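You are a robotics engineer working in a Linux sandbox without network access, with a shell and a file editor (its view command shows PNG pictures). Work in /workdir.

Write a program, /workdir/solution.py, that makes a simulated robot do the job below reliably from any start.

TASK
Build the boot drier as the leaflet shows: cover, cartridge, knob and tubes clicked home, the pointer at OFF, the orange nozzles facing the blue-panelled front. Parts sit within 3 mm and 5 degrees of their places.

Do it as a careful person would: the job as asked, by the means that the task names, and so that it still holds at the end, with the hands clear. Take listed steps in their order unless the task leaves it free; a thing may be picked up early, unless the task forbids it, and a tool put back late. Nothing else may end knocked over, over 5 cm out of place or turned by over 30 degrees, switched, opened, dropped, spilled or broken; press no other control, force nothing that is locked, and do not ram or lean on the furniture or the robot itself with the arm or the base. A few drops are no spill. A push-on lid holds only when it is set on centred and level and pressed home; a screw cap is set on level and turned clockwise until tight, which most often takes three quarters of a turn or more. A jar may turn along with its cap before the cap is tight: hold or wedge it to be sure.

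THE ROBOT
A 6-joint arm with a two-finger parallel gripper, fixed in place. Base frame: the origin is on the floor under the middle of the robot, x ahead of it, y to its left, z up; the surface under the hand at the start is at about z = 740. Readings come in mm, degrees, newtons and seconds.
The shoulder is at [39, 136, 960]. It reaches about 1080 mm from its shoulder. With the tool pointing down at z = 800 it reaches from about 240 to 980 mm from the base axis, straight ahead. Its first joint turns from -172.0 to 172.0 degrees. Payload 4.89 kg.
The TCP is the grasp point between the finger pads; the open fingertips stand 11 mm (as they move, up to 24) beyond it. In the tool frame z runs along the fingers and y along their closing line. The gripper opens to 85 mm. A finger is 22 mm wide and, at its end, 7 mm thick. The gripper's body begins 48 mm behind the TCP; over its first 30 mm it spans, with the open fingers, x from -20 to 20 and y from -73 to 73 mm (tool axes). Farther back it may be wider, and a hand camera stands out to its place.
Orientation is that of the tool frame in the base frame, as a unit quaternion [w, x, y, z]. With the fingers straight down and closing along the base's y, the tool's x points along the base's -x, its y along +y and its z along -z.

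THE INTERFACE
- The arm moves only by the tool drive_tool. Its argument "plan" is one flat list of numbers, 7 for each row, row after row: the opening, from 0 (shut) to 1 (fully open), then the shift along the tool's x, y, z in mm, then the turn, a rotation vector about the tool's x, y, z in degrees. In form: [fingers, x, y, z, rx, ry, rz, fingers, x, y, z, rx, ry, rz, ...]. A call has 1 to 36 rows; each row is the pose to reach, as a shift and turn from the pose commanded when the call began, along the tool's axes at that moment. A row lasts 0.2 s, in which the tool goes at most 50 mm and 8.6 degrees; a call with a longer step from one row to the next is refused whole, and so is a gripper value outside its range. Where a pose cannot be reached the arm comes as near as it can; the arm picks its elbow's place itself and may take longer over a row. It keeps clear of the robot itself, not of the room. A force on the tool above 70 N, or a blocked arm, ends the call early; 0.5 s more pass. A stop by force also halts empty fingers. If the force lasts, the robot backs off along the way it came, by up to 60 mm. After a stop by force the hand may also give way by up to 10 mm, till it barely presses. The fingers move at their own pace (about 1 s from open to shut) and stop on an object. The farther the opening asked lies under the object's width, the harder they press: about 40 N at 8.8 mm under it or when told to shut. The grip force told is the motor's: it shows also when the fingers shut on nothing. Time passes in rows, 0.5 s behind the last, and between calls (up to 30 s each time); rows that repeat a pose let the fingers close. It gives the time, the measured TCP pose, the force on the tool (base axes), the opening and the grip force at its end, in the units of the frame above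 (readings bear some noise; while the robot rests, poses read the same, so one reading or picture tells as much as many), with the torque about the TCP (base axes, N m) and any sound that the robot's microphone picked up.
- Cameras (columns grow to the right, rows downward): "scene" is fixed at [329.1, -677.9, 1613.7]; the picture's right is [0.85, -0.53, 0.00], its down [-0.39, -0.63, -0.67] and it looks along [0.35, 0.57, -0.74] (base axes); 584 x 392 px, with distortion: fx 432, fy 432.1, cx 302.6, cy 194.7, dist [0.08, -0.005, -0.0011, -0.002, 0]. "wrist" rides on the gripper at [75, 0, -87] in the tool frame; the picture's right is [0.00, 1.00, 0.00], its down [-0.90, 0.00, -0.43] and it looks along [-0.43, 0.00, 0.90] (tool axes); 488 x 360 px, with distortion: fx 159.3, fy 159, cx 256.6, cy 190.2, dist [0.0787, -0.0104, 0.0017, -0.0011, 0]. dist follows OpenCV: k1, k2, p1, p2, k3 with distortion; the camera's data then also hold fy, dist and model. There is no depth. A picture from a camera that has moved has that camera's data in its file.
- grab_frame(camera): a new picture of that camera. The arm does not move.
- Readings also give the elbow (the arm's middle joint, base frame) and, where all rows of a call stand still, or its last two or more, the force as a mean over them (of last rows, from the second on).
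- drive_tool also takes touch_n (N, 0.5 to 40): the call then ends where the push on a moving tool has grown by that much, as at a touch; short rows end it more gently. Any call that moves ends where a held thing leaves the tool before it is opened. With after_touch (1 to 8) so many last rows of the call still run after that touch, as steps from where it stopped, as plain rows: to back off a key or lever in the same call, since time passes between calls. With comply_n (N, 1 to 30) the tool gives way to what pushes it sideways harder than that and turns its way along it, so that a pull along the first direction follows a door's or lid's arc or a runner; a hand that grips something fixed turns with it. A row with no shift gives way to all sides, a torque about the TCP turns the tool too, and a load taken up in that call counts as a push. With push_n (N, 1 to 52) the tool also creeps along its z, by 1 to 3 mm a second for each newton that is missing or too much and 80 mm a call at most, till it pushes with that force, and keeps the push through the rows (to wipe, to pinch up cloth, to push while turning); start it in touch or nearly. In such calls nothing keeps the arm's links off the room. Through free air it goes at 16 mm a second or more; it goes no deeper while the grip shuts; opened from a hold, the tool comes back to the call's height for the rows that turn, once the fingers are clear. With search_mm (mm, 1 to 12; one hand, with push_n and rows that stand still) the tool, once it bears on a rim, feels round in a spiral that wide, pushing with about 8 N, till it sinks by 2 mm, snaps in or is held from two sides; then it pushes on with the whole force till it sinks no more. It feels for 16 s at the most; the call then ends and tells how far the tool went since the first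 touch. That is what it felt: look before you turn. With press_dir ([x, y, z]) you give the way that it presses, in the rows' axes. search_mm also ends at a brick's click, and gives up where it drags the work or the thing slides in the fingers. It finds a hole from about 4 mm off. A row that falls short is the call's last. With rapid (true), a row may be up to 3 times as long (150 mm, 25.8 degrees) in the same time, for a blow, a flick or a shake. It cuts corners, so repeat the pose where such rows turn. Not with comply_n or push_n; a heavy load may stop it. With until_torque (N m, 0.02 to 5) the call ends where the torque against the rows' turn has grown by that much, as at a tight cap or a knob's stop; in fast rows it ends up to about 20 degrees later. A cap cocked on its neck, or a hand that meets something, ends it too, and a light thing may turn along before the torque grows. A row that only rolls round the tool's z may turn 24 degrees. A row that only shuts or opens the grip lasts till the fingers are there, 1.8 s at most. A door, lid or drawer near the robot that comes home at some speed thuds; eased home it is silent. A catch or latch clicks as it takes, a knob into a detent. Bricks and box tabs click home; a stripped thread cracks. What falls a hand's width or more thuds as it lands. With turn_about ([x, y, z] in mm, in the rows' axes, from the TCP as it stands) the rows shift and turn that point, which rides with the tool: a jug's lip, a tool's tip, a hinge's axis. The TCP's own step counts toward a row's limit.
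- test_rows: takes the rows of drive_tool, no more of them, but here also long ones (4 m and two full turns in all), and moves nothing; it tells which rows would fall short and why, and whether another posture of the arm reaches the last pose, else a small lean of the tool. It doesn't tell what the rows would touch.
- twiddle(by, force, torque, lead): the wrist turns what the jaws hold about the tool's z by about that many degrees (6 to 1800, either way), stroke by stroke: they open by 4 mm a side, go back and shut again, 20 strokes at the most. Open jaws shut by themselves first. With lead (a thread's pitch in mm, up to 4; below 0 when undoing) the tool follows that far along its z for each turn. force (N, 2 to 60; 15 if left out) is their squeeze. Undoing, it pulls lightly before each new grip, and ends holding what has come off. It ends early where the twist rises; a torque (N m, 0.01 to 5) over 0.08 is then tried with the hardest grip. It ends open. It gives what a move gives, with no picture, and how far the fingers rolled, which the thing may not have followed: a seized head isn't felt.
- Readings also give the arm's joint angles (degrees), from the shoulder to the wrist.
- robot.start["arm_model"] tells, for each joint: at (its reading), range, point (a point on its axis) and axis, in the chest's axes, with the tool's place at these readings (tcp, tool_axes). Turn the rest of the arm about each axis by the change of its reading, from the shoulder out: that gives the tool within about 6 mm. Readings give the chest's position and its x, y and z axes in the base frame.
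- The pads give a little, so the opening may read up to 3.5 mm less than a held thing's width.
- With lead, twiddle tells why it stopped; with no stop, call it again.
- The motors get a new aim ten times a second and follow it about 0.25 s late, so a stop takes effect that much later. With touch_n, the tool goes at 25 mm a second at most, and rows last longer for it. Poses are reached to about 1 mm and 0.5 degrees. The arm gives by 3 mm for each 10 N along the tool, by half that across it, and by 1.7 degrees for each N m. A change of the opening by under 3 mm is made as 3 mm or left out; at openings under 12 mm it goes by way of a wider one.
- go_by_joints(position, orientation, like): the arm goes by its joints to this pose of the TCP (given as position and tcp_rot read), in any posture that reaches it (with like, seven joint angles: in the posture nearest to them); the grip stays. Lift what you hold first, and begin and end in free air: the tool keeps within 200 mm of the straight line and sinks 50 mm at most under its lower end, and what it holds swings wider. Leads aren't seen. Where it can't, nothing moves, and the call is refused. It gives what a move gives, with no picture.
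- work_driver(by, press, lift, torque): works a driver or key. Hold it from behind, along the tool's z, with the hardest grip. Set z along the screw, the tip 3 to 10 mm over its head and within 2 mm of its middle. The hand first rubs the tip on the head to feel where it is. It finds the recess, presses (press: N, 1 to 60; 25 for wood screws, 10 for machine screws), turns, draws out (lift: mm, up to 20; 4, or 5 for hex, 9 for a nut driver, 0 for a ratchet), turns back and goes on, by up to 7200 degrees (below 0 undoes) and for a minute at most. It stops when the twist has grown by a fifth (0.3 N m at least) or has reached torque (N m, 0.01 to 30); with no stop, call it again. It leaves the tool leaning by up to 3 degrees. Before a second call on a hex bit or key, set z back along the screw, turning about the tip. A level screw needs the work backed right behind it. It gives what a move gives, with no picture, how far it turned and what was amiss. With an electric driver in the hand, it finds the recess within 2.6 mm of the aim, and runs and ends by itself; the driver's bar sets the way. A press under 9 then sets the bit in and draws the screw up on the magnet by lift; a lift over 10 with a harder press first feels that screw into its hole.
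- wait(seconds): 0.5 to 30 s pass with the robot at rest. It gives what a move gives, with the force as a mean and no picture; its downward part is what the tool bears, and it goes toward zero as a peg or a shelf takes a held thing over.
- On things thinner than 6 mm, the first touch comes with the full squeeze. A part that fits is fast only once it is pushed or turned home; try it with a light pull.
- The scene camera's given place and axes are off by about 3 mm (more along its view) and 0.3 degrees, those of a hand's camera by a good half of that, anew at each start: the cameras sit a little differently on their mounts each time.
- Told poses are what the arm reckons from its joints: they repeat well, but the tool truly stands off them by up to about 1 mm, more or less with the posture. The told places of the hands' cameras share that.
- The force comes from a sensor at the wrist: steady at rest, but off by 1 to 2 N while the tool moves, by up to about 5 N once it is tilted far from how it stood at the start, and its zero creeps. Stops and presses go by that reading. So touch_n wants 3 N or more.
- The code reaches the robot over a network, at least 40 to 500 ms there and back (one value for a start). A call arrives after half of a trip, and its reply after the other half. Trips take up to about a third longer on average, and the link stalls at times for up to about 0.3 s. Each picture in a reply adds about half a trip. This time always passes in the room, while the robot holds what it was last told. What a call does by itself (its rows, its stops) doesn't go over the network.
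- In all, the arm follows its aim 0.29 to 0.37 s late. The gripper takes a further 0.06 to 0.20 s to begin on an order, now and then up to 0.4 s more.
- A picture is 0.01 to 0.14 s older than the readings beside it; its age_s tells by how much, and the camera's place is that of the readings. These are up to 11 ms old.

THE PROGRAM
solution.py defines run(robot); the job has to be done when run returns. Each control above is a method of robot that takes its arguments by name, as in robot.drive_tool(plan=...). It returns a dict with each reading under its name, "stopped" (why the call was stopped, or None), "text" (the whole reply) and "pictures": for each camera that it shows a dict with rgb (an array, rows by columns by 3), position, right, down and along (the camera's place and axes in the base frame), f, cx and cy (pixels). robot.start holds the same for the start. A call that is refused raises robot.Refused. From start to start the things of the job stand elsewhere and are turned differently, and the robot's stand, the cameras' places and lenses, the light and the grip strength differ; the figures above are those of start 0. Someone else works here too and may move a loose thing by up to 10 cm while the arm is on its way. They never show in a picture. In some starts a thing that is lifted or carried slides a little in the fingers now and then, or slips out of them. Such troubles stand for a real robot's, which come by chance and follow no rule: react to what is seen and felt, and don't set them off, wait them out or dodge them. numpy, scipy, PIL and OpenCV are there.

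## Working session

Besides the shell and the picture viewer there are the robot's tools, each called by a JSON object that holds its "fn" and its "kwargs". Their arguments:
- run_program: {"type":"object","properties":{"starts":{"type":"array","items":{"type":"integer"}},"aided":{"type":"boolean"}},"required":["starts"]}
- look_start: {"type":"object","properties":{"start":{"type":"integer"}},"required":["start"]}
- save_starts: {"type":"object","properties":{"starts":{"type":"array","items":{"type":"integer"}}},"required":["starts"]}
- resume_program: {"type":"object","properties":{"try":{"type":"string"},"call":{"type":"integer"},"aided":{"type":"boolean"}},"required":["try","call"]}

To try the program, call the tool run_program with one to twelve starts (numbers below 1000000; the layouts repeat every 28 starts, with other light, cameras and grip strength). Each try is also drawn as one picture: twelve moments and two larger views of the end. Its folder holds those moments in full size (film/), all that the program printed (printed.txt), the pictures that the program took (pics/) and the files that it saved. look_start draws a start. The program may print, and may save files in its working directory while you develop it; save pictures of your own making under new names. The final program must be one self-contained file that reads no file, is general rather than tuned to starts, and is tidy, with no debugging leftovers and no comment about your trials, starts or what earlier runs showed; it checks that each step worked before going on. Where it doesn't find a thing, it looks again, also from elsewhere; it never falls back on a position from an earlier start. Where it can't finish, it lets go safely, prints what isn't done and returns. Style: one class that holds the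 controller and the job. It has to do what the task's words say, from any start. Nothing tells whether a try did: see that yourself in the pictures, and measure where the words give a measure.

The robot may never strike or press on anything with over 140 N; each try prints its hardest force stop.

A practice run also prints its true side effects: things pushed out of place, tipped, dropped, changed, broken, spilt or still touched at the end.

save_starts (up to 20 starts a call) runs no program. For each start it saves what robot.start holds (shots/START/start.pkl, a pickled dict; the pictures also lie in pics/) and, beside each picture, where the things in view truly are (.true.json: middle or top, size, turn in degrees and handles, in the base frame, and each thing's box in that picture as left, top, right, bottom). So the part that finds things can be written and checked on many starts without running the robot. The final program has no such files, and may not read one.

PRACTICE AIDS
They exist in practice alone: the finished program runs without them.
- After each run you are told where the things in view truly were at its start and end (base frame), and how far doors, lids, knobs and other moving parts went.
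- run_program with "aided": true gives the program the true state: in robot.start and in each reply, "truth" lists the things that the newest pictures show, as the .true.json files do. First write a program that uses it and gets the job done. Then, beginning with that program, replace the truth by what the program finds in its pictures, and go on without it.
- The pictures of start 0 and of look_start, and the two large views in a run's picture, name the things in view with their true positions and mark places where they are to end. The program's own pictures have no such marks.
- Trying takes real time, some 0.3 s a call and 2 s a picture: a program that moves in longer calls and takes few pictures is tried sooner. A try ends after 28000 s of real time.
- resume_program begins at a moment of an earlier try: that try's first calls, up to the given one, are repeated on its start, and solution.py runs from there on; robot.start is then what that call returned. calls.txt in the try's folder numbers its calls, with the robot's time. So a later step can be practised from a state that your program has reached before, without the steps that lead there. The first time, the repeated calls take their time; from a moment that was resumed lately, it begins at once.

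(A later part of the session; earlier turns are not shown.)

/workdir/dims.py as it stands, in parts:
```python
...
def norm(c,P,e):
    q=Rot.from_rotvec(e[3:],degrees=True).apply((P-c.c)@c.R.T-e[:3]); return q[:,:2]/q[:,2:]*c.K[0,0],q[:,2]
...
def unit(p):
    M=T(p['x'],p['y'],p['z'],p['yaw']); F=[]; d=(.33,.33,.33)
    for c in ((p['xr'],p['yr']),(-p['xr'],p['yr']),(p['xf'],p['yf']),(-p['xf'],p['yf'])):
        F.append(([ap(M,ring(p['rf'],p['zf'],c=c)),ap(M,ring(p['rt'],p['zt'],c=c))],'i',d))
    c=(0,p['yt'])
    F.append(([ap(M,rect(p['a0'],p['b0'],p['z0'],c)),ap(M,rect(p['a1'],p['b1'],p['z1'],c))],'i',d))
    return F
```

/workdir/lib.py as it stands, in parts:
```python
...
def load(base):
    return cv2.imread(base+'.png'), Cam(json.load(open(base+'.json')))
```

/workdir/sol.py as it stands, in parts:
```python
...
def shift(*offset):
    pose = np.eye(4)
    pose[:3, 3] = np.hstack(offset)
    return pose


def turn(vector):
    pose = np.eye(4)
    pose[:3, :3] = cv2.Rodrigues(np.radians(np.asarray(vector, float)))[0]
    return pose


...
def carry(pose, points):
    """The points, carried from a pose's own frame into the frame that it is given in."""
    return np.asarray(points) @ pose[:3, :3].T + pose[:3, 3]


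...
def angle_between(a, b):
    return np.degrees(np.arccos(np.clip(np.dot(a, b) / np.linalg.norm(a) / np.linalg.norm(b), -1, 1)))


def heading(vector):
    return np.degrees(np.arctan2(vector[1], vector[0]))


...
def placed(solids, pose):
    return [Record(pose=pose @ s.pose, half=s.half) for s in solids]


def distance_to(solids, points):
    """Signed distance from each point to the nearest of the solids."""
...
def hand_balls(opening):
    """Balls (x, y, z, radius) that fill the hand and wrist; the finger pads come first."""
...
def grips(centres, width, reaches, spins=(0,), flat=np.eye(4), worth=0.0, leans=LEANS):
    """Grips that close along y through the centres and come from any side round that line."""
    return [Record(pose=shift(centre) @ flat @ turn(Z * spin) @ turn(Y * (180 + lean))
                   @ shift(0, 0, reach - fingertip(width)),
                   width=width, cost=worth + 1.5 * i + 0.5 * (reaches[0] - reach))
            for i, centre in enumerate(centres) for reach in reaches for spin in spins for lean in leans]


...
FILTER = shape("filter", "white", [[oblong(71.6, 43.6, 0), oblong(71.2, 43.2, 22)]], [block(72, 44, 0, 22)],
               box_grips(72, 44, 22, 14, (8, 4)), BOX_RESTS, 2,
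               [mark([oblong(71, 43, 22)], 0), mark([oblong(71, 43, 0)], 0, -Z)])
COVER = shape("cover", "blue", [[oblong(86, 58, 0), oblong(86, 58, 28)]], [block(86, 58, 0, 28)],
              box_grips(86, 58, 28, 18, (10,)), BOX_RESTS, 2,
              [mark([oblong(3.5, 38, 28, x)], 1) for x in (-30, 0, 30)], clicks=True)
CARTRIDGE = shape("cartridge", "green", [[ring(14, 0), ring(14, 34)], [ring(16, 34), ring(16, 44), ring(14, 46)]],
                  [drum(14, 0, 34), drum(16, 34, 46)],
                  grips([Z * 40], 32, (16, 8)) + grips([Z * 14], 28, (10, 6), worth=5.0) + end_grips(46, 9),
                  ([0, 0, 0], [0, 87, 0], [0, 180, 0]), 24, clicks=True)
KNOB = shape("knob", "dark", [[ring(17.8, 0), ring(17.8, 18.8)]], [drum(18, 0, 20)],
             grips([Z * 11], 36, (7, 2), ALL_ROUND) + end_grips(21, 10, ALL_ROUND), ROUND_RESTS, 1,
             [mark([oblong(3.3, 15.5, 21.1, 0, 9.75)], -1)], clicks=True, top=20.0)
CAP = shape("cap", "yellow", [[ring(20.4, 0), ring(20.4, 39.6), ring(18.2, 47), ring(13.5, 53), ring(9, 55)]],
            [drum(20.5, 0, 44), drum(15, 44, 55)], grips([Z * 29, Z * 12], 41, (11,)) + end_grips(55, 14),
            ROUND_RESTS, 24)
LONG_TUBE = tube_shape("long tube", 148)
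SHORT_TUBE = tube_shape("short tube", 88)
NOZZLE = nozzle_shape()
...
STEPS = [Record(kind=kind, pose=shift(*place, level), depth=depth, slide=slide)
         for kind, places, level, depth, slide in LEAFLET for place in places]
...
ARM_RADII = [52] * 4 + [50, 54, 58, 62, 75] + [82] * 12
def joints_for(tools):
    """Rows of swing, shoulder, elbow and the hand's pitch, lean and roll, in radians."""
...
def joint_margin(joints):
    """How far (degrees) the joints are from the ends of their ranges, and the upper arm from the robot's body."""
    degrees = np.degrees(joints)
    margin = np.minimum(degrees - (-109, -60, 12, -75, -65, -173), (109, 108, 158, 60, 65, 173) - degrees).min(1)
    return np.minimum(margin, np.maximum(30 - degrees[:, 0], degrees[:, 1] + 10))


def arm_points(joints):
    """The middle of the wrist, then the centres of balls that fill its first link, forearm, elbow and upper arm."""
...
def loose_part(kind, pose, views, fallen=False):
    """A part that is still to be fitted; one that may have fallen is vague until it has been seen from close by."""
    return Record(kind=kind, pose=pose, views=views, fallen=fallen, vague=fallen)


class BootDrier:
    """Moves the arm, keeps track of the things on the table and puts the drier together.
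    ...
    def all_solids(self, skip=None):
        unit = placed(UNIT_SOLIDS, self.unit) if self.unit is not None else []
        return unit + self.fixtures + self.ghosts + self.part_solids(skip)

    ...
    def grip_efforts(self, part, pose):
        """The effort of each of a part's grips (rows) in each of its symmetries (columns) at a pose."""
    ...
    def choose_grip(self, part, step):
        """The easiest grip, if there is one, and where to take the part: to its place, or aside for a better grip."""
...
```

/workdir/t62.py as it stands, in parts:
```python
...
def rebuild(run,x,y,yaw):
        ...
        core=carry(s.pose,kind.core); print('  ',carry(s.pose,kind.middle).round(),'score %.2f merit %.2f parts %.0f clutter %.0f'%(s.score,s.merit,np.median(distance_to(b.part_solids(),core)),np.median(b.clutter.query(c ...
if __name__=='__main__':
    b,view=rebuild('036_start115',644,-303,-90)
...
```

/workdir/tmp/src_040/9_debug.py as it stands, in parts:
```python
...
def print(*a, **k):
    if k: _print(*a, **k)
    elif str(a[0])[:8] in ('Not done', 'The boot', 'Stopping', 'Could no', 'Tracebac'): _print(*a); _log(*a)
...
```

```bash
cd /workdir && cat > t65.py <<'EOF'
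from t62 import *
b,view=rebuild('040_start128',576,-206,6)
for p in b.loose: print(p.kind.name, carry(p.pose,p.kind.middle).round())
for s in b.fixtures: print('fix', s.pose[:3,3].round(), np.round(s.half), round(heading(s.pose[:3,0])), round(s.pose[2,2],2))
b.loose=[]; b.done,b.todo=STEPS[:-1],STEPS[-1:]
part=loose_part(CAP,shift(912,-588,b.table),[]); b.loose=[part]
print('table',b.table)
E=b.grip_efforts(part,part.pose)
for i,g in enumerate(CAP.grips):
    if E[i].min()<1000: print(i,round(g.cost,1),round(angle_between(g.pose[:3,2],-Z)),E[i].min().round(1),E[i].argmin())
print(b.choose_grip(part,STEPS[-1]) is not None)
c=b.clutter.data; d=np.linalg.norm(c[:,:2]-(912,-588),axis=1); print(c[d<200].round()[::10])
pickle.dump({k:v for k,v in vars(b).items() if k not in('robot','setbacks','first_views','done','todo','loose')},open('tmp/st128.pkl','wb'))
EOF
cat sol.py | head -5; python3 t65.py; tail -60 runs/040_start128/calls.txt | cut -c1-170
```

```text
"""Builds the boot drier: filter, cover, cartridge, knob, long tubes, nozzles, short tubes, caps.

Everything is found in the cameras' pictures by fitting the parts' known shapes to them. The functions
hold that geometry; the class BootDrier moves the robot and does the job.
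Lengths are in mm, angles in degrees, poses are 4 x 4 matrices in the robot's base frame.
long tube [ 711. -465.  823.]
long tube [726.  39. 823.]
short tube [726. -35. 793.]
short tube [ 687. -395.  793.]
nozzle [ 623. -495.  789.]
nozzle [633.  39. 789.]
cap [752. 139. 769.]
cap [ 840. -551.  769.]
cover [511.   2. 763.]
cartridge [ 556. -431.  765.]
knob [ 496. -466.  759.]
filter [ 563. -638.  752.]
fix [ 866. -229.  867.] [ 15. 228. 152.] 0 0.87
fix [ 60.   0. 525.] [130. 525.] 0 1.0
fix [ 711. -465.  757.] [14.  8.] 8 1.0
fix [726.  39. 757.] [14.  8.] 5 1.0
fix [726. -35. 757.] [14.  8.] -3 1.0
fix [ 687. -395.  757.] [14.  8.] 12 1.0
fix [ 640. -489.  757.] [14.  8.] -71 1.0
fix [650.  39. 757.] [14.  8.] -91 1.0
fix [1192.    0. 1441.] [ 200. 2000.  800.] 0 1.0
table 741.2021499195515
6 0.0 30 505.0 10
7 0.0 30 504.5 22
8 0.0 38 506.6 11
9 0.0 38 506.1 21
10 0.0 45 508.2 12
11 0.0 45 507.8 21
12 0.0 52 510.0 12
13 0.0 52 509.5 20
14 0.0 60 512.2 12
15 0.0 60 511.8 20
36 1.5 30 505.0 10
37 1.5 30 504.5 22
38 1.5 38 506.6 11
39 1.5 38 506.1 21
40 1.5 45 508.2 12
41 1.5 45 507.8 21
42 1.5 52 510.0 12
43 1.5 52 509.5 20
44 1.5 60 512.2 12
45 1.5 60 511.8 20
False
[]
691 1809.5 s drive_tool
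692 1812.0 s drive_tool
693 1812.1 s grab_frame
694 1814.0 s drive_tool
695 1815.9 s drive_tool
696 1816.0 s grab_frame
697 1817.9 s drive_tool
698 1819.4 s drive_tool
699 1819.5 s grab_frame
700 1821.2 s drive_tool
701 1824.1 s drive_tool
702 1824.2 s grab_frame
703 1838.0 s drive_tool
704 1839.5 s drive_tool
705 1843.1 s drive_tool
706 1843.2 s grab_frame
707 1845.2 s drive_tool
708 1846.7 s drive_tool
709 1851.9 s drive_tool
710 1852.0 s grab_frame
711 1853.9 s drive_tool
712 1854.0 s grab_frame
713 1857.7 s drive_tool
714 1859.6 s drive_tool
715 1867.7 s drive_tool
716 1867.8 s grab_frame
717 1869.7 s drive_tool
718 1871.6 s drive_tool
719 1871.7 s grab_frame
720 1873.5 s drive_tool
721 1875.0 s drive_tool
722 1875.2 s grab_frame
723 1876.8 s drive_tool
724 1879.8 s drive_tool
725 1879.9 s grab_frame
726 1894.0 s drive_tool
727 1895.6 s drive_tool
728 1899.2 s drive_tool
729 1899.3 s grab_frame
730 1901.3 s drive_tool
731 1902.8 s drive_tool
732 1908.0 s drive_tool
733 1908.1 s grab_frame
734 1910.0 s drive_tool
735 1910.1 s grab_frame
736 1913.6 s drive_tool
737 1916.3 s drive_tool
738 1923.4 s drive_tool
739 1923.5 s grab_frame
740 1925.5 s drive_tool
741 1928.4 s drive_tool
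742 1928.5 s grab_frame
743 1930.6 s drive_tool
744 1932.1 s drive_tool
745 1932.2 s grab_frame
746 1933.9 s drive_tool
747 1936.8 s drive_tool
748 1937.0 s grab_frame
749 1951.3 s drive_tool
750 1955.2 s drive_tool
```

```bash
cd /workdir && cat > t66.py <<'EOF'
from sol import *; from dev import *
st=pickle.load(open('shots/0/start.pkl','rb')); b=BootDrier(Record(start=st,Refused=KeyError))
vars(b).update(pickle.load(open('tmp/st128.pkl','rb')))
b.loose=[]; b.done,b.todo=STEPS[:-1],STEPS[-1:]
part=loose_part(CAP,shift(912,-588,b.table),[]); b.loose=[part]
def why(tool,width):
    j=joints_for(tool); balls=hand_balls(width)
    c=np.vstack([carry(tool,balls[:,:3]),arm_points(j)[0]]); r=np.r_[balls[:,3],ARM_RADII]
    out=[]
    for k,s in enumerate(b.all_solids(part)):
        g=distance_to([s],c)-r
        if g.min()<25: out.append((s.pose[:3,3].round().tolist(),int(g.argmin()-len(balls)),round(g.min())))
    g=b.clutter.query(c)[0]-r
    if g.min()<25: out.append(('clutter',int(g.argmin()-len(balls)),round(g.min())))
    g=c[:,2]-b.table-r
    if g.min()<25: out.append(('table',int(g.argmin()-len(balls)),round(g.min())))
    return np.degrees(j[0]).round().tolist(), round(joint_margin(j)[0]), out
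for i in (7,8,9,11,13,15):
    g=CAP.grips[i]
    for s in range(24):
        tool=part.pose@CAP.symmetries[s]@g.pose
        if joint_margin(joints_for(tool))[0]>0: print(i,s,why(tool,41))
EOF
python3 t66.py
```

```text
7 22 ([-44.0, 85.0, 13.0, -29.0, 7.0, 12.0], 1, [([466.0, -166.0, 872.0], 17, -22), ([466.0, -166.0, 946.0], 17, -40), ([466.0, -166.0, 953.0], 17, -53), ([467.0, -168.0, 973.0], 17, -70), ([468.0, -177.0, 986.0], 17, -72), ([470.0, -199.0, 998.0], 13, -79), ([471.0, -268.0, 899.0], 9, 4), ([471.0, -268.0, 927.0], 9, -2), ('table', -64, 15)])
8 8 ([-39.0, 85.0, 18.0, -36.0, -13.0, 163.0], 6, [([866.0, -229.0, 867.0], -10, -1), ([466.0, -166.0, 872.0], 13, -21), ([466.0, -166.0, 946.0], 13, -39), ([466.0, -166.0, 953.0], 13, -52), ([467.0, -168.0, 973.0], 13, -69), ([468.0, -177.0, 986.0], 13, -86), ([470.0, -199.0, 998.0], 13, -72), ([471.0, -268.0, 899.0], 7, 5), ([471.0, -268.0, 927.0], 7, -2), ('table', -68, 15)])
8 10 ([-44.0, 80.0, 29.0, -37.0, 9.0, -169.0], 4, [([466.0, -166.0, 872.0], 18, 11), ([466.0, -166.0, 946.0], 18, -5), ([466.0, -166.0, 953.0], 18, -19), ([467.0, -168.0, 973.0], 17, -34), ([468.0, -177.0, 986.0], 17, -49), ([470.0, -199.0, 998.0], 13, -55), ('table', -68, 15)])
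8 11 ([-47.0, 81.0, 25.0, -34.0, 19.0, -154.0], 13, [([466.0, -166.0, 872.0], 18, -1), ([466.0, -166.0, 946.0], 18, -17), ([466.0, -166.0, 953.0], 18, -31), ([467.0, -168.0, 973.0], 18, -48), ([468.0, -177.0, 986.0], 17, -60), ([470.0, -199.0, 998.0], 17, -64), ([471.0, -268.0, 927.0], 13, 21), ('table', -68, 15)])
9 20 ([-39.0, 85.0, 18.0, -36.0, -13.0, -17.0], 6, [([866.0, -229.0, 867.0], -1, -13), ([466.0, -166.0, 872.0], 13, -21), ([466.0, -166.0, 946.0], 13, -39), ([466.0, -166.0, 953.0], 13, -52), ([467.0, -168.0, 973.0], 13, -69), ([468.0, -177.0, 986.0], 13, -86), ([470.0, -199.0, 998.0], 13, -72), ([471.0, -268.0, 899.0], 7, 5), ([471.0, -268.0, 927.0], 7, -2), ('table', -64, 15)])
9 21 ([-42.0, 81.0, 27.0, -38.0, -2.0, -3.0], 15, [([866.0, -229.0, 867.0], -1, 5), ([466.0, -166.0, 872.0], 14, 7), ([466.0, -166.0, 946.0], 13, -8), ([466.0, -166.0, 953.0], 13, -22), ([467.0, -168.0, 973.0], 17, -37), ([468.0, -177.0, 986.0], 13, -57), ([470.0, -199.0, 998.0], 13, -62), ('table', -64, 15)])
9 22 ([-44.0, 80.0, 29.0, -37.0, 9.0, 11.0], 17, [([466.0, -166.0, 872.0], 18, 11), ([466.0, -166.0, 946.0], 18, -5), ([466.0, -166.0, 953.0], 18, -19), ([467.0, -168.0, 973.0], 17, -34), ([468.0, -177.0, 986.0], 17, -49), ([470.0, -199.0, 998.0], 13, -55), ('table', -64, 15)])
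9 23 ([-47.0, 81.0, 25.0, -34.0, 19.0, 26.0], 13, [([466.0, -166.0, 872.0], 18, -1), ([466.0, -166.0, 946.0], 18, -17), ([466.0, -166.0, 953.0], 18, -31), ([467.0, -168.0, 973.0], 18, -48), ([468.0, -177.0, 986.0], 17, -60), ([470.0, -199.0, 998.0], 17, -64), ([471.0, -268.0, 927.0], 13, 21), ('table', -64, 15)])
11 0 ([-50.0, 84.0, 22.0, -33.0, 33.0, 40.0], 10, [([466.0, -166.0, 872.0], 18, -19), ([466.0, -166.0, 946.0], 18, -35), ([466.0, -166.0, 953.0], 18, -49), ([467.0, -168.0, 973.0], 18, -63), ([468.0, -177.0, 986.0], 18, -64), ([470.0, -199.0, 998.0], 17, -92), ([471.0, -268.0, 899.0], 13, 7), ([471.0, -268.0, 927.0], 13, -1), ('table', -64, 15)])
11 20 ([-38.0, 83.0, 26.0, -43.0, -15.0, -16.0], 14, [([866.0, -229.0, 867.0], -10, -14), ([466.0, -166.0, 872.0], 13, -10), ([466.0, -166.0, 946.0], 13, -28), ([466.0, -166.0, 953.0], 13, -41), ([467.0, -168.0, 973.0], 13, -61), ([468.0, -177.0, 986.0], 13, -75), ([470.0, -199.0, 998.0], 13, -70), ([471.0, -268.0, 899.0], 7, 5), ([471.0, -268.0, 927.0], 7, -3), ('table', -64, 15)])
11 21 ([-41.0, 80.0, 34.0, -45.0, -3.0, -3.0], 22, [([866.0, -229.0, 867.0], -1, 2), ([466.0, -166.0, 872.0], 14, 13), ([466.0, -166.0, 946.0], 14, -2), ([466.0, -166.0, 953.0], 14, -15), ([467.0, -168.0, 973.0], 17, -31), ([468.0, -177.0, 986.0], 13, -51), ([470.0, -199.0, 998.0], 13, -55), ('table', -64, 15)])
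11 22 ([-45.0, 79.0, 36.0, -44.0, 10.0, 10.0], 24, [([466.0, -166.0, 872.0], 18, 16), ([466.0, -166.0, 946.0], 18, 0), ([466.0, -166.0, 953.0], 18, -14), ([467.0, -168.0, 973.0], 18, -29), ([468.0, -177.0, 986.0], 17, -44), ([470.0, -199.0, 998.0], 13, -49), ('table', -64, 15)])
11 23 ([-47.0, 80.0, 32.0, -40.0, 22.0, 24.0], 20, [([466.0, -166.0, 872.0], 18, 6), ([466.0, -166.0, 946.0], 18, -11), ([466.0, -166.0, 953.0], 18, -24), ([467.0, -168.0, 973.0], 18, -42), ([468.0, -177.0, 986.0], 17, -51), ([470.0, -199.0, 998.0], 17, -59), ('table', -64, 15)])
13 0 ([-51.0, 84.0, 26.0, -39.0, 38.0, 37.0], 14, [([466.0, -166.0, 872.0], 18, -21), ([466.0, -166.0, 946.0], 18, -37), ([466.0, -166.0, 953.0], 18, -50), ([467.0, -168.0, 973.0], 18, -62), ([468.0, -177.0, 986.0], 18, -63), ([470.0, -199.0, 998.0], 17, -86), ([471.0, -268.0, 899.0], 13, 4), ([471.0, -268.0, 927.0], 13, -4), ('table', -2, 13)])
13 20 ([-38.0, 84.0, 29.0, -50.0, -17.0, -14.0], 17, [([866.0, -229.0, 867.0], -10, -24), ([466.0, -166.0, 872.0], 13, -16), ([466.0, -166.0, 946.0], 13, -34), ([466.0, -166.0, 953.0], 13, -47), ([467.0, -168.0, 973.0], 13, -68), ([468.0, -177.0, 986.0], 13, -77), ([470.0, -199.0, 998.0], 13, -67), ([471.0, -268.0, 886.0], 7, 18), ([471.0, -268.0, 899.0], 7, -8), ([471.0, -268.0, 927.0], 7, -15), ('table', -2, 13)])
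13 21 ([-41.0, 81.0, 37.0, -52.0, -3.0, -2.0], 23, [([866.0, -229.0, 867.0], -1, 1), ([687.0, -395.0, 757.0], 1, 21), ([466.0, -166.0, 872.0], 14, 8), ([466.0, -166.0, 946.0], 13, -8), ([466.0, -166.0, 953.0], 13, -21), ([467.0, -168.0, 973.0], 17, -36), ([468.0, -177.0, 986.0], 13, -57), ([470.0, -199.0, 998.0], 13, -60), ([471.0, -268.0, 899.0], 7, 24), ([471.0, -268.0, 927.0], 7, 19), ('table', -2, 13)])
13 22 ([-45.0, 80.0, 39.0, -51.0, 12.0, 9.0], 24, [([711.0, -465.0, 757.0], 1, 23), ([466.0, -166.0, 872.0], 18, 11), ([466.0, -166.0, 946.0], 18, -6), ([466.0, -166.0, 953.0], 18, -19), ([467.0, -168.0, 973.0], 18, -35), ([468.0, -177.0, 986.0], 17, -50), ([470.0, -199.0, 998.0], 13, -54), ('table', -2, 13)])
13 23 ([-48.0, 81.0, 36.0, -47.0, 26.0, 22.0], 24, [([466.0, -166.0, 872.0], 18, 1), ([466.0, -166.0, 946.0], 18, -16), ([466.0, -166.0, 953.0], 18, -29), ([467.0, -168.0, 973.0], 18, -47), ([468.0, -177.0, 986.0], 17, -52), ([470.0, -199.0, 998.0], 17, -67), ([471.0, -268.0, 927.0], 13, 22), ('table', -2, 13)])
15 0 ([-52.0, 87.0, 26.0, -47.0, 43.0, 32.0], 14, [([640.0, -489.0, 757.0], 1, 1), ([466.0, -166.0, 872.0], 18, -37), ([466.0, -166.0, 946.0], 18, -50), ([466.0, -166.0, 953.0], 18, -61), ([467.0, -168.0, 973.0], 18, -64), ([468.0, -177.0, 986.0], 18, -62), ([470.0, -199.0, 998.0], 17, -70), ([471.0, -268.0, 842.0], 17, 24), ([471.0, -268.0, 886.0], 17, 8), ([471.0, -268.0, 899.0], 17, -18), ([471.0, -268.0, 927.0], 17, -25), ('table', -2, -7)])
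15 20 ([-37.0, 87.0, 29.0, -58.0, -19.0, -12.0], 17, [([866.0, -229.0, 867.0], -10, -32), ([711.0, -465.0, 757.0], 3, 1), ([687.0, -395.0, 757.0], 2, 2), ([640.0, -489.0, 757.0], 3, 1), ([466.0, -166.0, 872.0], 13, -37), ([466.0, -166.0, 946.0], 13, -55), ([466.0, -166.0, 953.0], 13, -68), ([467.0, -168.0, 973.0], 13, -88), ([468.0, -177.0, 986.0], 13, -76), ([470.0, -199.0, 998.0], 9, -63), ([471.0, -268.0, 842.0], 7, 10), ([471.0, -268.0, 886.0], 7, -7), ([471.0, -268.0, 899.0], 7, -32), ([471.0, -268.0, 927.0], 7, -36), ('table', -2, -7)])
15 21 ([-41.0, 83.0, 38.0, -60.0, -3.0, -2.0], 15, [([866.0, -229.0, 867.0], -1, 1), ([711.0, -465.0, 757.0], 2, 0), ([687.0, -395.0, 757.0], 1, -17), ([640.0, -489.0, 757.0], 3, -6), ([466.0, -166.0, 872.0], 13, -8), ([466.0, -166.0, 946.0], 13, -26), ([466.0, -166.0, 953.0], 13, -39), ([467.0, -168.0, 973.0], 13, -51), ([468.0, -177.0, 986.0], 13, -71), ([470.0, -199.0, 998.0], 13, -78), ([471.0, -268.0, 899.0], 7, 7), ([471.0, -268.0, 927.0], 7, 4), ('table', -2, -7)])
15 22 ([-45.0, 82.0, 40.0, -59.0, 13.0, 8.0], 16, [([711.0, -465.0, 757.0], 1, -8), ([687.0, -395.0, 757.0], 1, -8), ([640.0, -489.0, 757.0], 2, -6), ([466.0, -166.0, 872.0], 18, -6), ([466.0, -166.0, 946.0], 18, -22), ([466.0, -166.0, 953.0], 18, -35), ([467.0, -168.0, 973.0], 18, -49), ([468.0, -177.0, 986.0], 17, -67), ([470.0, -199.0, 998.0], 13, -66), ([471.0, -268.0, 899.0], 13, 24), ([471.0, -268.0, 927.0], 13, 17), ('table', -2, -7)])
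15 23 ([-49.0, 83.0, 36.0, -55.0, 29.0, 19.0], 20, [([711.0, -465.0, 757.0], 1, 5), ([640.0, -489.0, 757.0], 1, -14), ([466.0, -166.0, 872.0], 18, -16), ([466.0, -166.0, 946.0], 18, -33), ([466.0, -166.0, 953.0], 18, -46), ([467.0, -168.0, 973.0], 18, -62), ([468.0, -177.0, 986.0], 18, -62), ([470.0, -199.0, 998.0], 17, -88), ([471.0, -268.0, 899.0], 13, 10), ([471.0, -268.0, 927.0], 13, 2), ('table', -2, -7)])
```

```bash
cd /workdir && nproc && cat > t67.py <<'EOF'
from t62 import *
import sys, re
from multiprocessing import Pool
def unit_of(n):
    import json
    for f in glob.glob(f'shots/{n%28}/pics/*scene.true.json'):
        d=json.load(open(f)); d=d if isinstance(d,list) else d.get('things',d)
        return d
def work(a):
    run,x,y,yaw=a
    try:
        b,view=rebuild(run,x,y,yaw)
    except Exception as e:
        return run,repr(e)
    keep={k:v for k,v in vars(b).items() if k not in('robot','setbacks','first_views','done','todo','loose')}
    keep['parts']=[(p.kind.name,p.pose) for p in b.loose]
    pickle.dump(keep,open(f'tmp/state_{run}.pkl','wb'))
    return run,len(b.loose)
if __name__=='__main__':
    print(unit_of(16))
EOF
ls shots | head -50 | tr '\n' ' '; ls shots/16 shots/16/pics; python3 t67.py | cut -c1-800
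```

```text
2
0 1 10 11 12 13 14 15 16 17 18 19 2 20 21 22 23 24 25 26 27 3 4 5 6 7 8 9 shots/16:
pics
start.pkl

shots/16/pics:
000_scene.json
000_scene.png
000_scene.true.json
000_wrist.json
000_wrist.png
000_wrist.true.json
[{'name': 'blower unit', 'centre': [576.0, -205.0, 783.0], 'size': [300.0, 187.0, 86.0], 'yaw': 6.0, 'tilt': 0, 'foot_top_z': [740.0, 826.0], 'box': [256, 160, 450, 294]}, {'name': 'orange boot nozzle', 'centre': [633.0, 39.0, 788.0], 'size': [41.0, 76.0, 80.0], 'yaw': -90.0, 'tilt': 0, 'foot_top_z': [748.0, 828.0], 'box': [211, 256, 252, 297]}, {'name': 'orange boot nozzle', 'centre': [623.0, -495.0, 788.0], 'size': [41.0, 76.0, 80.0], 'yaw': -71.0, 'tilt': 0, 'foot_top_z': [748.0, 828.0], 'box': [391, 130, 429, 164]}, {'name': 'yellow glove cap', 'centre': [752.0, 139.0, 767.0], 'size': [41.0, 41.0, 55.0], 'yaw': 163.0, 'tilt': 0, 'foot_top_z': [740.0, 795.0], 'box': [118, 268, 150, 307]}, {'name': 'yellow glove cap', 'centre': [839.0, -551.0, 767.0], 'size': [41.0, 41.0, 55.0], 'yaw': -
```

```bash
cd /workdir && cat > t67.py <<'EOF'
from t62 import *
import json
from multiprocessing import Pool
def unit_of(n):
    for f in glob.glob(f'shots/{n%28}/pics/*.true.json'):
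        for t in json.load(open(f)):
            if t['name']=='blower unit': return t['centre'][0],t['centre'][1],t['yaw']
def work(n):
    run=glob.glob(f'runs/0[34]*_start{n}')[0][5:]
    try:
        b,view=rebuild(run,*unit_of(n))
    except Exception as e:
        return run,repr(e)
    keep={k:v for k,v in vars(b).items() if k not in('robot','setbacks','first_views','done','todo','loose')}
    keep['parts']=[(p.kind.name,p.pose) for p in b.loose]
    pickle.dump(keep,open(f'tmp/state_{n%28}.pkl','wb'))
    return run,len(b.loose)
if __name__=='__main__':
    with Pool(2) as p:
        for r in p.imap(work,range(108,136)): print(r,flush=True)
EOF
OMP_NUM_THREADS=1 timeout 570 python3 t67.py
```

```text
('033_start108', 'TypeError("string indices must be integers, not \'str\'")')
('033_start109', 'TypeError("string indices must be integers, not \'str\'")')
('034_start110', 'TypeError("string indices must be integers, not \'str\'")')
('033_start111', 'TypeError("string indices must be integers, not \'str\'")')
('036_start112', 'TypeError("string indices must be integers, not \'str\'")')
('036_start113', 'TypeError("string indices must be integers, not \'str\'")')
('037_start114', 'TypeError("string indices must be integers, not \'str\'")')
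('036_start115', 'TypeError("string indices must be integers, not \'str\'")')
('036_start116', 'TypeError("string indices must be integers, not \'str\'")')
('036_start117', 'TypeError("string indices must be integers, not \'str\'")')
('036_start118', 'TypeError("string indices must be integers, not \'str\'")')
('036_start119', 'TypeError("string indices must be integers, not \'str\'")')
('036_start120', 'TypeError("string indices must be integers, not \'str\'")')
('036_start121', 'TypeError("string indices must be integers, not \'str\'")')
('036_start122', 'TypeError("string indices must be integers, not \'str\'")')
('036_start123', 'TypeError("string indices must be integers, not \'str\'")')
('040_start124', 'TypeError("string indices must be integers, not \'str\'")')
('040_start125', 'TypeError("string indices must be integers, not \'str\'")')
('040_start126', 'TypeError("string indices must be integers, not \'str\'")')
('040_start127', 'TypeError("string indices must be integers, not \'str\'")')
('040_start128', 'TypeError("string indices must be integers, not \'str\'")')
('040_start129', 'TypeError("string indices must be integers, not \'str\'")')
('040_start130', 'TypeError("string indices must be integers, not \'str\'")')
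('040_start131', 'TypeError("string indices must be integers, not \'str\'")')
('040_start132', 'TypeError("string indices must be integers, not \'str\'")')
('040_start133', 'TypeError("string indices must be integers, not \'str\'")')
('040_start134', 'TypeError("string indices must be integers, not \'str\'")')
('040_start135', 'TypeError("string indices must be integers, not \'str\'")')
```

```bash
cd /workdir && python3 - <<'EOF'
import re
s=open('t67.py').read()
s=s.replace("for t in json.load(open(f)):","d=json.load(open(f))\n        for t in (d if isinstance(d,list) else d['things']):")
s=s.replace("run=glob.glob(f'runs/0[34]*_start{n}')[0][5:]","run=f\"{'033' if n<112 else '036' if n<124 else '040'}_start{n}\"")
open('t67.py','w').write(s)
EOF
OMP_NUM_THREADS=1 timeout 570 python3 t67.py
```

```text
('033_start108', 12)
('033_start109', 12)
('033_start110', 12)
('033_start111', 12)
('036_start112', 12)
('036_start113', 12)
('036_start114', 12)
('036_start115', 12)
('036_start116', 12)
('036_start117', 12)
('036_start118', 12)
('036_start119', 12)
('036_start120', 12)
('036_start121', 12)
('036_start122', 12)
('036_start123', 12)
('040_start124', 12)
('040_start125', 12)
('040_start126', 12)
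('040_start127', 12)
('040_start128', 12)
('040_start129', 12)
('040_start130', 12)
('040_start131', 12)
('040_start132', 12)
('040_start133', 12)
('040_start134', 12)
('040_start135', 12)
```

```bash
cd /workdir && cat > t68.py <<'EOF'
from sol import *; from dev import *
from multiprocessing import Pool
st=pickle.load(open('shots/0/start.pkl','rb'))
KINDS={k.name:k for k in (FILTER,COVER,CARTRIDGE,KNOB,CAP,LONG_TUBE,SHORT_TUBE,NOZZLE)}
def state(n):
    b=BootDrier(Record(start=st,Refused=KeyError)); d=pickle.load(open(f'tmp/state_{n}.pkl','rb')); parts=d.pop('parts')
    vars(b).update(d); b.loose=[loose_part(KINDS[k],p,[]) for k,p in parts]
    return b
def work(n):
    b=state(n); out=[]
    b.done,b.todo=STEPS[:4],STEPS[4:]; b.loose=[p for p in b.loose if p.kind in (CAP,LONG_TUBE,SHORT_TUBE,NOZZLE)]
    tall=[s for step in STEPS if step.kind in (LONG_TUBE,NOZZLE) for s in placed(step.kind.solids,b.unit@step.pose)]
    caps=[p for p in b.loose if p.kind is CAP]
    for p in caps:
        now=b.grip_efforts(p,p.pose).min(); b.ghosts=tall; later=b.grip_efforts(p,p.pose).min(); b.ghosts=[]
        keep=b.loose; b.loose=[p]
        row=[]
        for a in range(0,360,45):
            q=shift(turn(Z*(heading(p.pose[:3,3])+a))[:3,0]*90)@p.pose
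            e0=b.grip_efforts(p,q).min(); b.ghosts=tall; e1=b.grip_efforts(p,q).min(); b.ghosts=[]
            row.append('%3.0f/%-3.0f'%(min(e0,999),min(e1,999)) if e1>25 else '   .   ')
        b.loose=keep
        out.append('%2d r%4.0f now %3.0f later %3.0f %s | '%(n,np.hypot(*p.pose[:2,3]),now,later,'F' if later>max(now+10,25) else ' ')+' '.join(row))
    return '\n'.join(out)
if __name__=='__main__':
    print([s.kind.name for s in STEPS])
    with Pool(2) as p:
        for r in p.imap(work,range(28)): print(r,flush=True)
EOF
OMP_NUM_THREADS=1 timeout 570 python3 t68.py
```

```text
['filter', 'cover', 'cartridge', 'knob', 'long tube', 'long tube', 'nozzle', 'nozzle', 'short tube', 'short tube', 'cap', 'cap']
 0 r 812 now   0 later   4   | 500/500 500/500    .       .     73/95     .       .     12/37 
 0 r 562 now   0 later   2   |    .       .    500/500 500/500    .       .       .       .   
 1 r 502 now   0 later   0   |    .       .       .       .       .       .       .       .   
 1 r 524 now   0 later   0   | 204/204    .       .       .       .       .       .       .   
 2 r 582 now   1 later   1   |    .       .       .       .       .       .       .       .   
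 2 r 826 now   1 later   1   |    .       .       .       .       .       .       .       .   
 3 r 583 now   0 later   0   | 500/500 500/500  32/32     .       .       .       .       .   
 3 r 852 now   1 later   6   |  57/71   33/57     .       .    500/500 500/500  14/196    .   
 4 r 912 now   1 later   1   | 501/501    .       .       .       .       .       .    500/500
 4 r 947 now   2 later   5   |   4/73    9/88  500/500 500/500    .       .       .       .   
 5 r 612 now   0 later   0   |    .       .       .       .       .       .       .       .   
 5 r 751 now   1 later   1   |    .       .       .       .       .       .       .    500/500
 6 r 760 now   1 later   1   | 152/152    .       .       .       .    500/500  23/90     .   
 6 r 929 now   1 later   1   |    .      5/27     .       .       .       .       .       .   
 7 r 888 now   0 later   0   |    .       .       .       .       .       .       .       .   
 7 r 893 now   1 later   1   |    .       .       .       .       .       .       .       .   
 8 r 676 now   0 later   5   |    .       .       .       .       .    500/500    .       .   
 8 r 668 now   1 later   5   |    .       .       .       .    500/500 500/500    .       .   
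 9 r 767 now   0 later   0   |    .       .       .       .       .       .       .       .   
 9 r 798 now   2 later   2   |    .       .       .       .       .       .    500/500 252/252
10 r 904 now   2 later   2   | 501/501    .       .       .       .     70/70   86/86  282/282
10 r 763 now   0 later   2   | 500/500 500/500    .       .       .       .       .       .   
11 r 714 now   1 later   3   |    .       .       .       .    500/500 500/500    .       .   
11 r1040 now   7 later 503 F | 999/999  10/506  16/503    .       .       .      5/63   10/508
12 r 465 now   0 later   0   |    .       .       .       .       .       .       .       .   
12 r 915 now   1 later   1   |    .       .       .       .       .       .       .       .   
13 r 762 now   1 later   4   | 500/500 500/500    .       .    500/500 500/500   6/29    9/89 
13 r 844 now   0 later   3   |    .    500/500 189/500    .    500/500    .       .       .   
14 r 710 now   0 later   3   | 500/500 172/172    .       .       .       .       .       .   
14 r 970 now   8 later  92 F |   6/504  95/503 501/501 500/500    .       .       .      4/503
15 r 376 now   2 later   2   |    .       .       .       .       .       .       .       .   
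15 r 796 now   0 later   2   |    .       .       .       .       .       .     70/70     .   
16 r 765 now   0 later   0   |    .       .       .       .       .       .       .       .   
16 r1004 now   3 later   5   |   8/506  10/504 501/501 256/500    .       .       .      6/504
17 r 746 now   0 later   0   |    .       .       .       .       .       .       .       .   
17 r 774 now   1 later   6   | 500/500 500/500    .       .    500/500 500/500    .       .   
18 r 637 now   0 later   0   |    .       .       .       .       .       .       .       .   
18 r 752 now   1 later   7   | 500/500 500/500    .    500/500 500/500 500/500  73/85    0/28 
19 r 789 now   0 later   2   |    .       .       .    317/317 500/500    .       .       .   
19 r 945 now   1 later   1   |    .     63/78  500/500    .       .       .       .       .   
20 r 584 now   0 later   0   |    .       .       .       .       .       .       .       .   
20 r 824 now   7 later   7   |    .       .    500/500 500/500    .       .       .       .   
21 r 735 now   0 later   4   | 500/500 213/213    .       .    500/500 500/500    .    500/500
21 r 754 now   0 later   5   | 500/500 500/500    .    500/500 500/500 500/500    .    500/500
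22 r 889 now   0 later  33 F | 501/501 500/500   0/70  500/500 500/500 500/500   0/83  500/500
22 r 576 now   0 later   0   |    .       .       .       .       .       .       .       .   
23 r 779 now   0 later   5   |    .       .       .       .       .    500/500    .       .   
23 r 810 now   0 later   4   |    .       .       .     23/38  500/500    .       .       .   
24 r 715 now   1 later   5   | 500/500  70/142    .       .    500/500 500/500    .       .   
24 r 952 now  12 later  12   |    .       .       .       .       .       .       .       .   
25 r 785 now   0 later   0   |    .       .       .     73/73     .       .       .       .   
25 r 741 now   0 later   4   | 500/500  57/65     .       .    500/500 500/500    .       .   
26 r 799 now   0 later   0   |    .       .       .       .       .       .       .       .   
26 r 425 now   1 later   1   | 211/211 500/500 500/500    .       .       .       .       .   
27 r 767 now   0 later   2   | 500/500 500/500    .       .    500/500    .       .       .   
27 r 851 now   1 later   1   |    .       .       .       .       .       .       .       .   
```

View /workdir/runs/040_start132/film.png

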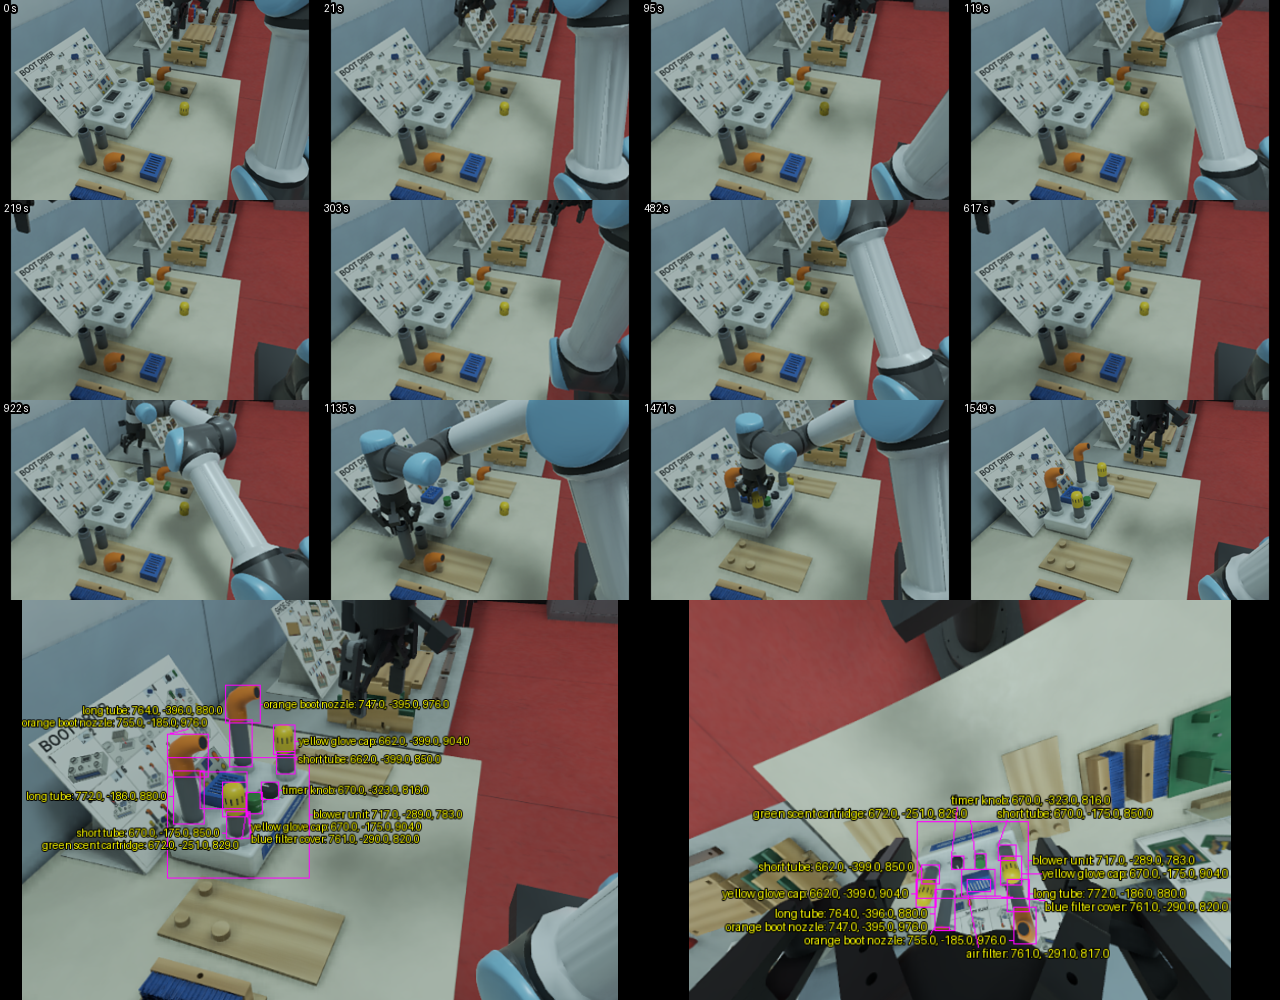

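```bash
cd /workdir && cat t61.py; cat > t69.py <<'EOF'
from t68 import *
import glob,json,sys
def why(b,part,tool,width):
    j=joints_for(tool); balls=hand_balls(width)
    c=np.vstack([carry(tool,balls[:,:3]),arm_points(j)[0]]); r=np.r_[balls[:,3],ARM_RADII]
    out=[]
    for k,s in enumerate(b.all_solids(part)):
        g=distance_to([s],c)-r
        if g.min()<12: out.append((s.pose[:3,3].round().astype(int).tolist(),int(g.argmin()-len(balls)),round(g.min())))
    g=b.clutter.query(c)[0]-r
    if g.min()<12: out.append(('clutter',int(g.argmin()-len(balls)),round(g.min())))
    g=c[:,2]-b.table-r
    if g.min()<12: out.append(('table',int(g.argmin()-len(balls)),round(g.min())))
    return np.degrees(j[0]).round().astype(int).tolist(), round(joint_margin(j)[0]), out
if __name__=='__main__':
    b=state(132%28); part=[p for p in b.loose if p.kind is FILTER][0]; print(part.pose.round(2))
    for s in b.fixtures: print('fix', s.pose[:3,3].round(), np.round(s.half), round(heading(s.pose[:3,0])))
    E=b.grip_efforts(part,part.pose)
    for k in np.argsort(E.ravel())[:12]:
        i,s=np.unravel_index(k,E.shape); g=FILTER.grips[i]; tool=part.pose@FILTER.symmetries[s]@g.pose
        print(i,s,g.width,E[i,s].round(),round(angle_between(tool[:3,2],-Z)),why(b,part,tool,g.width))
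    print([b.choose_grip(part,STEPS[0]) is not None for _ in range(2)])
EOF
python3 t69.py
```

```text
import cv2,glob,sys,numpy as np
run=sys.argv[1]; F=sorted(glob.glob(f'runs/{run}/pics/*_wrist.png')); T=[0]+[l.split()[1] for l in open(f'runs/{run}/calls.txt') if 'grab_frame' in l]
out=[]
for i in map(int,sys.argv[2:]):
    I=cv2.resize(cv2.imread(F[i])[:260,64:424],(300,217),interpolation=cv2.INTER_AREA); cv2.putText(I,f'{i} {T[i]}',(3,14),0,.45,(0,0,255),1); out.append(I)
while len(out)%4: out.append(out[0]*0)
cv2.imwrite('tmp/a.png',np.vstack([np.hstack(out[i:i+4]) for i in range(0,len(out),4)]))
[[ 3.9000e-01 -9.2000e-01 -0.0000e+00  8.6561e+02]
 [ 9.2000e-01  3.9000e-01  0.0000e+00 -6.1276e+02]
 [-0.0000e+00 -0.0000e+00  1.0000e+00  7.3937e+02]
 [ 0.0000e+00  0.0000e+00  0.0000e+00  1.0000e+00]]
fix [ 914. -291.  865.] [ 15. 246. 152.] 0
fix [ 60.   0. 525.] [130. 525.] 0
fix [ 715. -587.  755.] [14.  8.] -7
fix [704.  -6. 755.] [14.  8.] 0
fix [700. -80. 755.] [14.  8.] -4
fix [ 720. -514.  755.] [14.  8.] 5
fix [ 640. -582.  755.] [14.  8.] -93
fix [629.  -3. 755.] [14.  8.] -93
fix [1242.    0. 1439.] [ 200. 2000.  800.] 0
656 0 72 167.0 38 ([-49, 76, 38, -35, 16, -159], 14, [([914, -291, 865], -37, -3), ([715, -587, 812], -10, -3), ([715, -587, 886], -9, -6), ('table', -68, 5)])
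686 1 72 167.0 38 ([-49, 76, 38, -35, 16, -159], 14, [([914, -291, 865], -37, -3), ([715, -587, 812], -10, -3), ([715, -587, 886], -9, -6), ('table', -68, 5)])
624 1 72 213.0 30 ([-48, 79, 27, -28, 12, -158], 15, [([914, -291, 865], -41, -5), ('table', -68, 3)])
594 0 72 213.0 30 ([-48, 79, 27, -28, 12, -158], 15, [([914, -291, 865], -41, -5), ('table', -68, 3)])
776 0 72 241.0 38 ([-49, 77, 38, -35, 16, -159], 14, [([914, -291, 865], -41, -4), ([715, -587, 812], -10, -4), ([715, -587, 886], -9, -8), ('table', -68, 2)])
806 1 72 241.0 38 ([-49, 77, 38, -35, 16, -159], 14, [([914, -291, 865], -41, -4), ([715, -587, 812], -10, -4), ([715, -587, 886], -9, -8), ('table', -68, 2)])
684 1 72 242.0 30 ([-48, 79, 29, -28, 12, -158], 15, [([914, -291, 865], -41, -3), ('table', -68, 6)])
654 0 72 242.0 30 ([-48, 79, 29, -28, 12, -158], 15, [([914, -291, 865], -41, -3), ('table', -68, 6)])
804 1 72 247.0 30 ([-48, 79, 29, -28, 12, -158], 15, [([914, -291, 865], -41, -4), ('table', -68, 3)])
774 0 72 247.0 30 ([-48, 79, 29, -28, 12, -158], 15, [([914, -291, 865], -41, -4), ('table', -68, 3)])
714 0 72 257.0 30 ([-48, 80, 27, -28, 12, -158], 15, [([914, -291, 865], -41, -5), ('table', -68, 0)])
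744 1 72 257.0 30 ([-48, 80, 27, -28, 12, -158], 15, [([914, -291, 865], -41, -5), ('table', -68, 0)])
[False, False]
```

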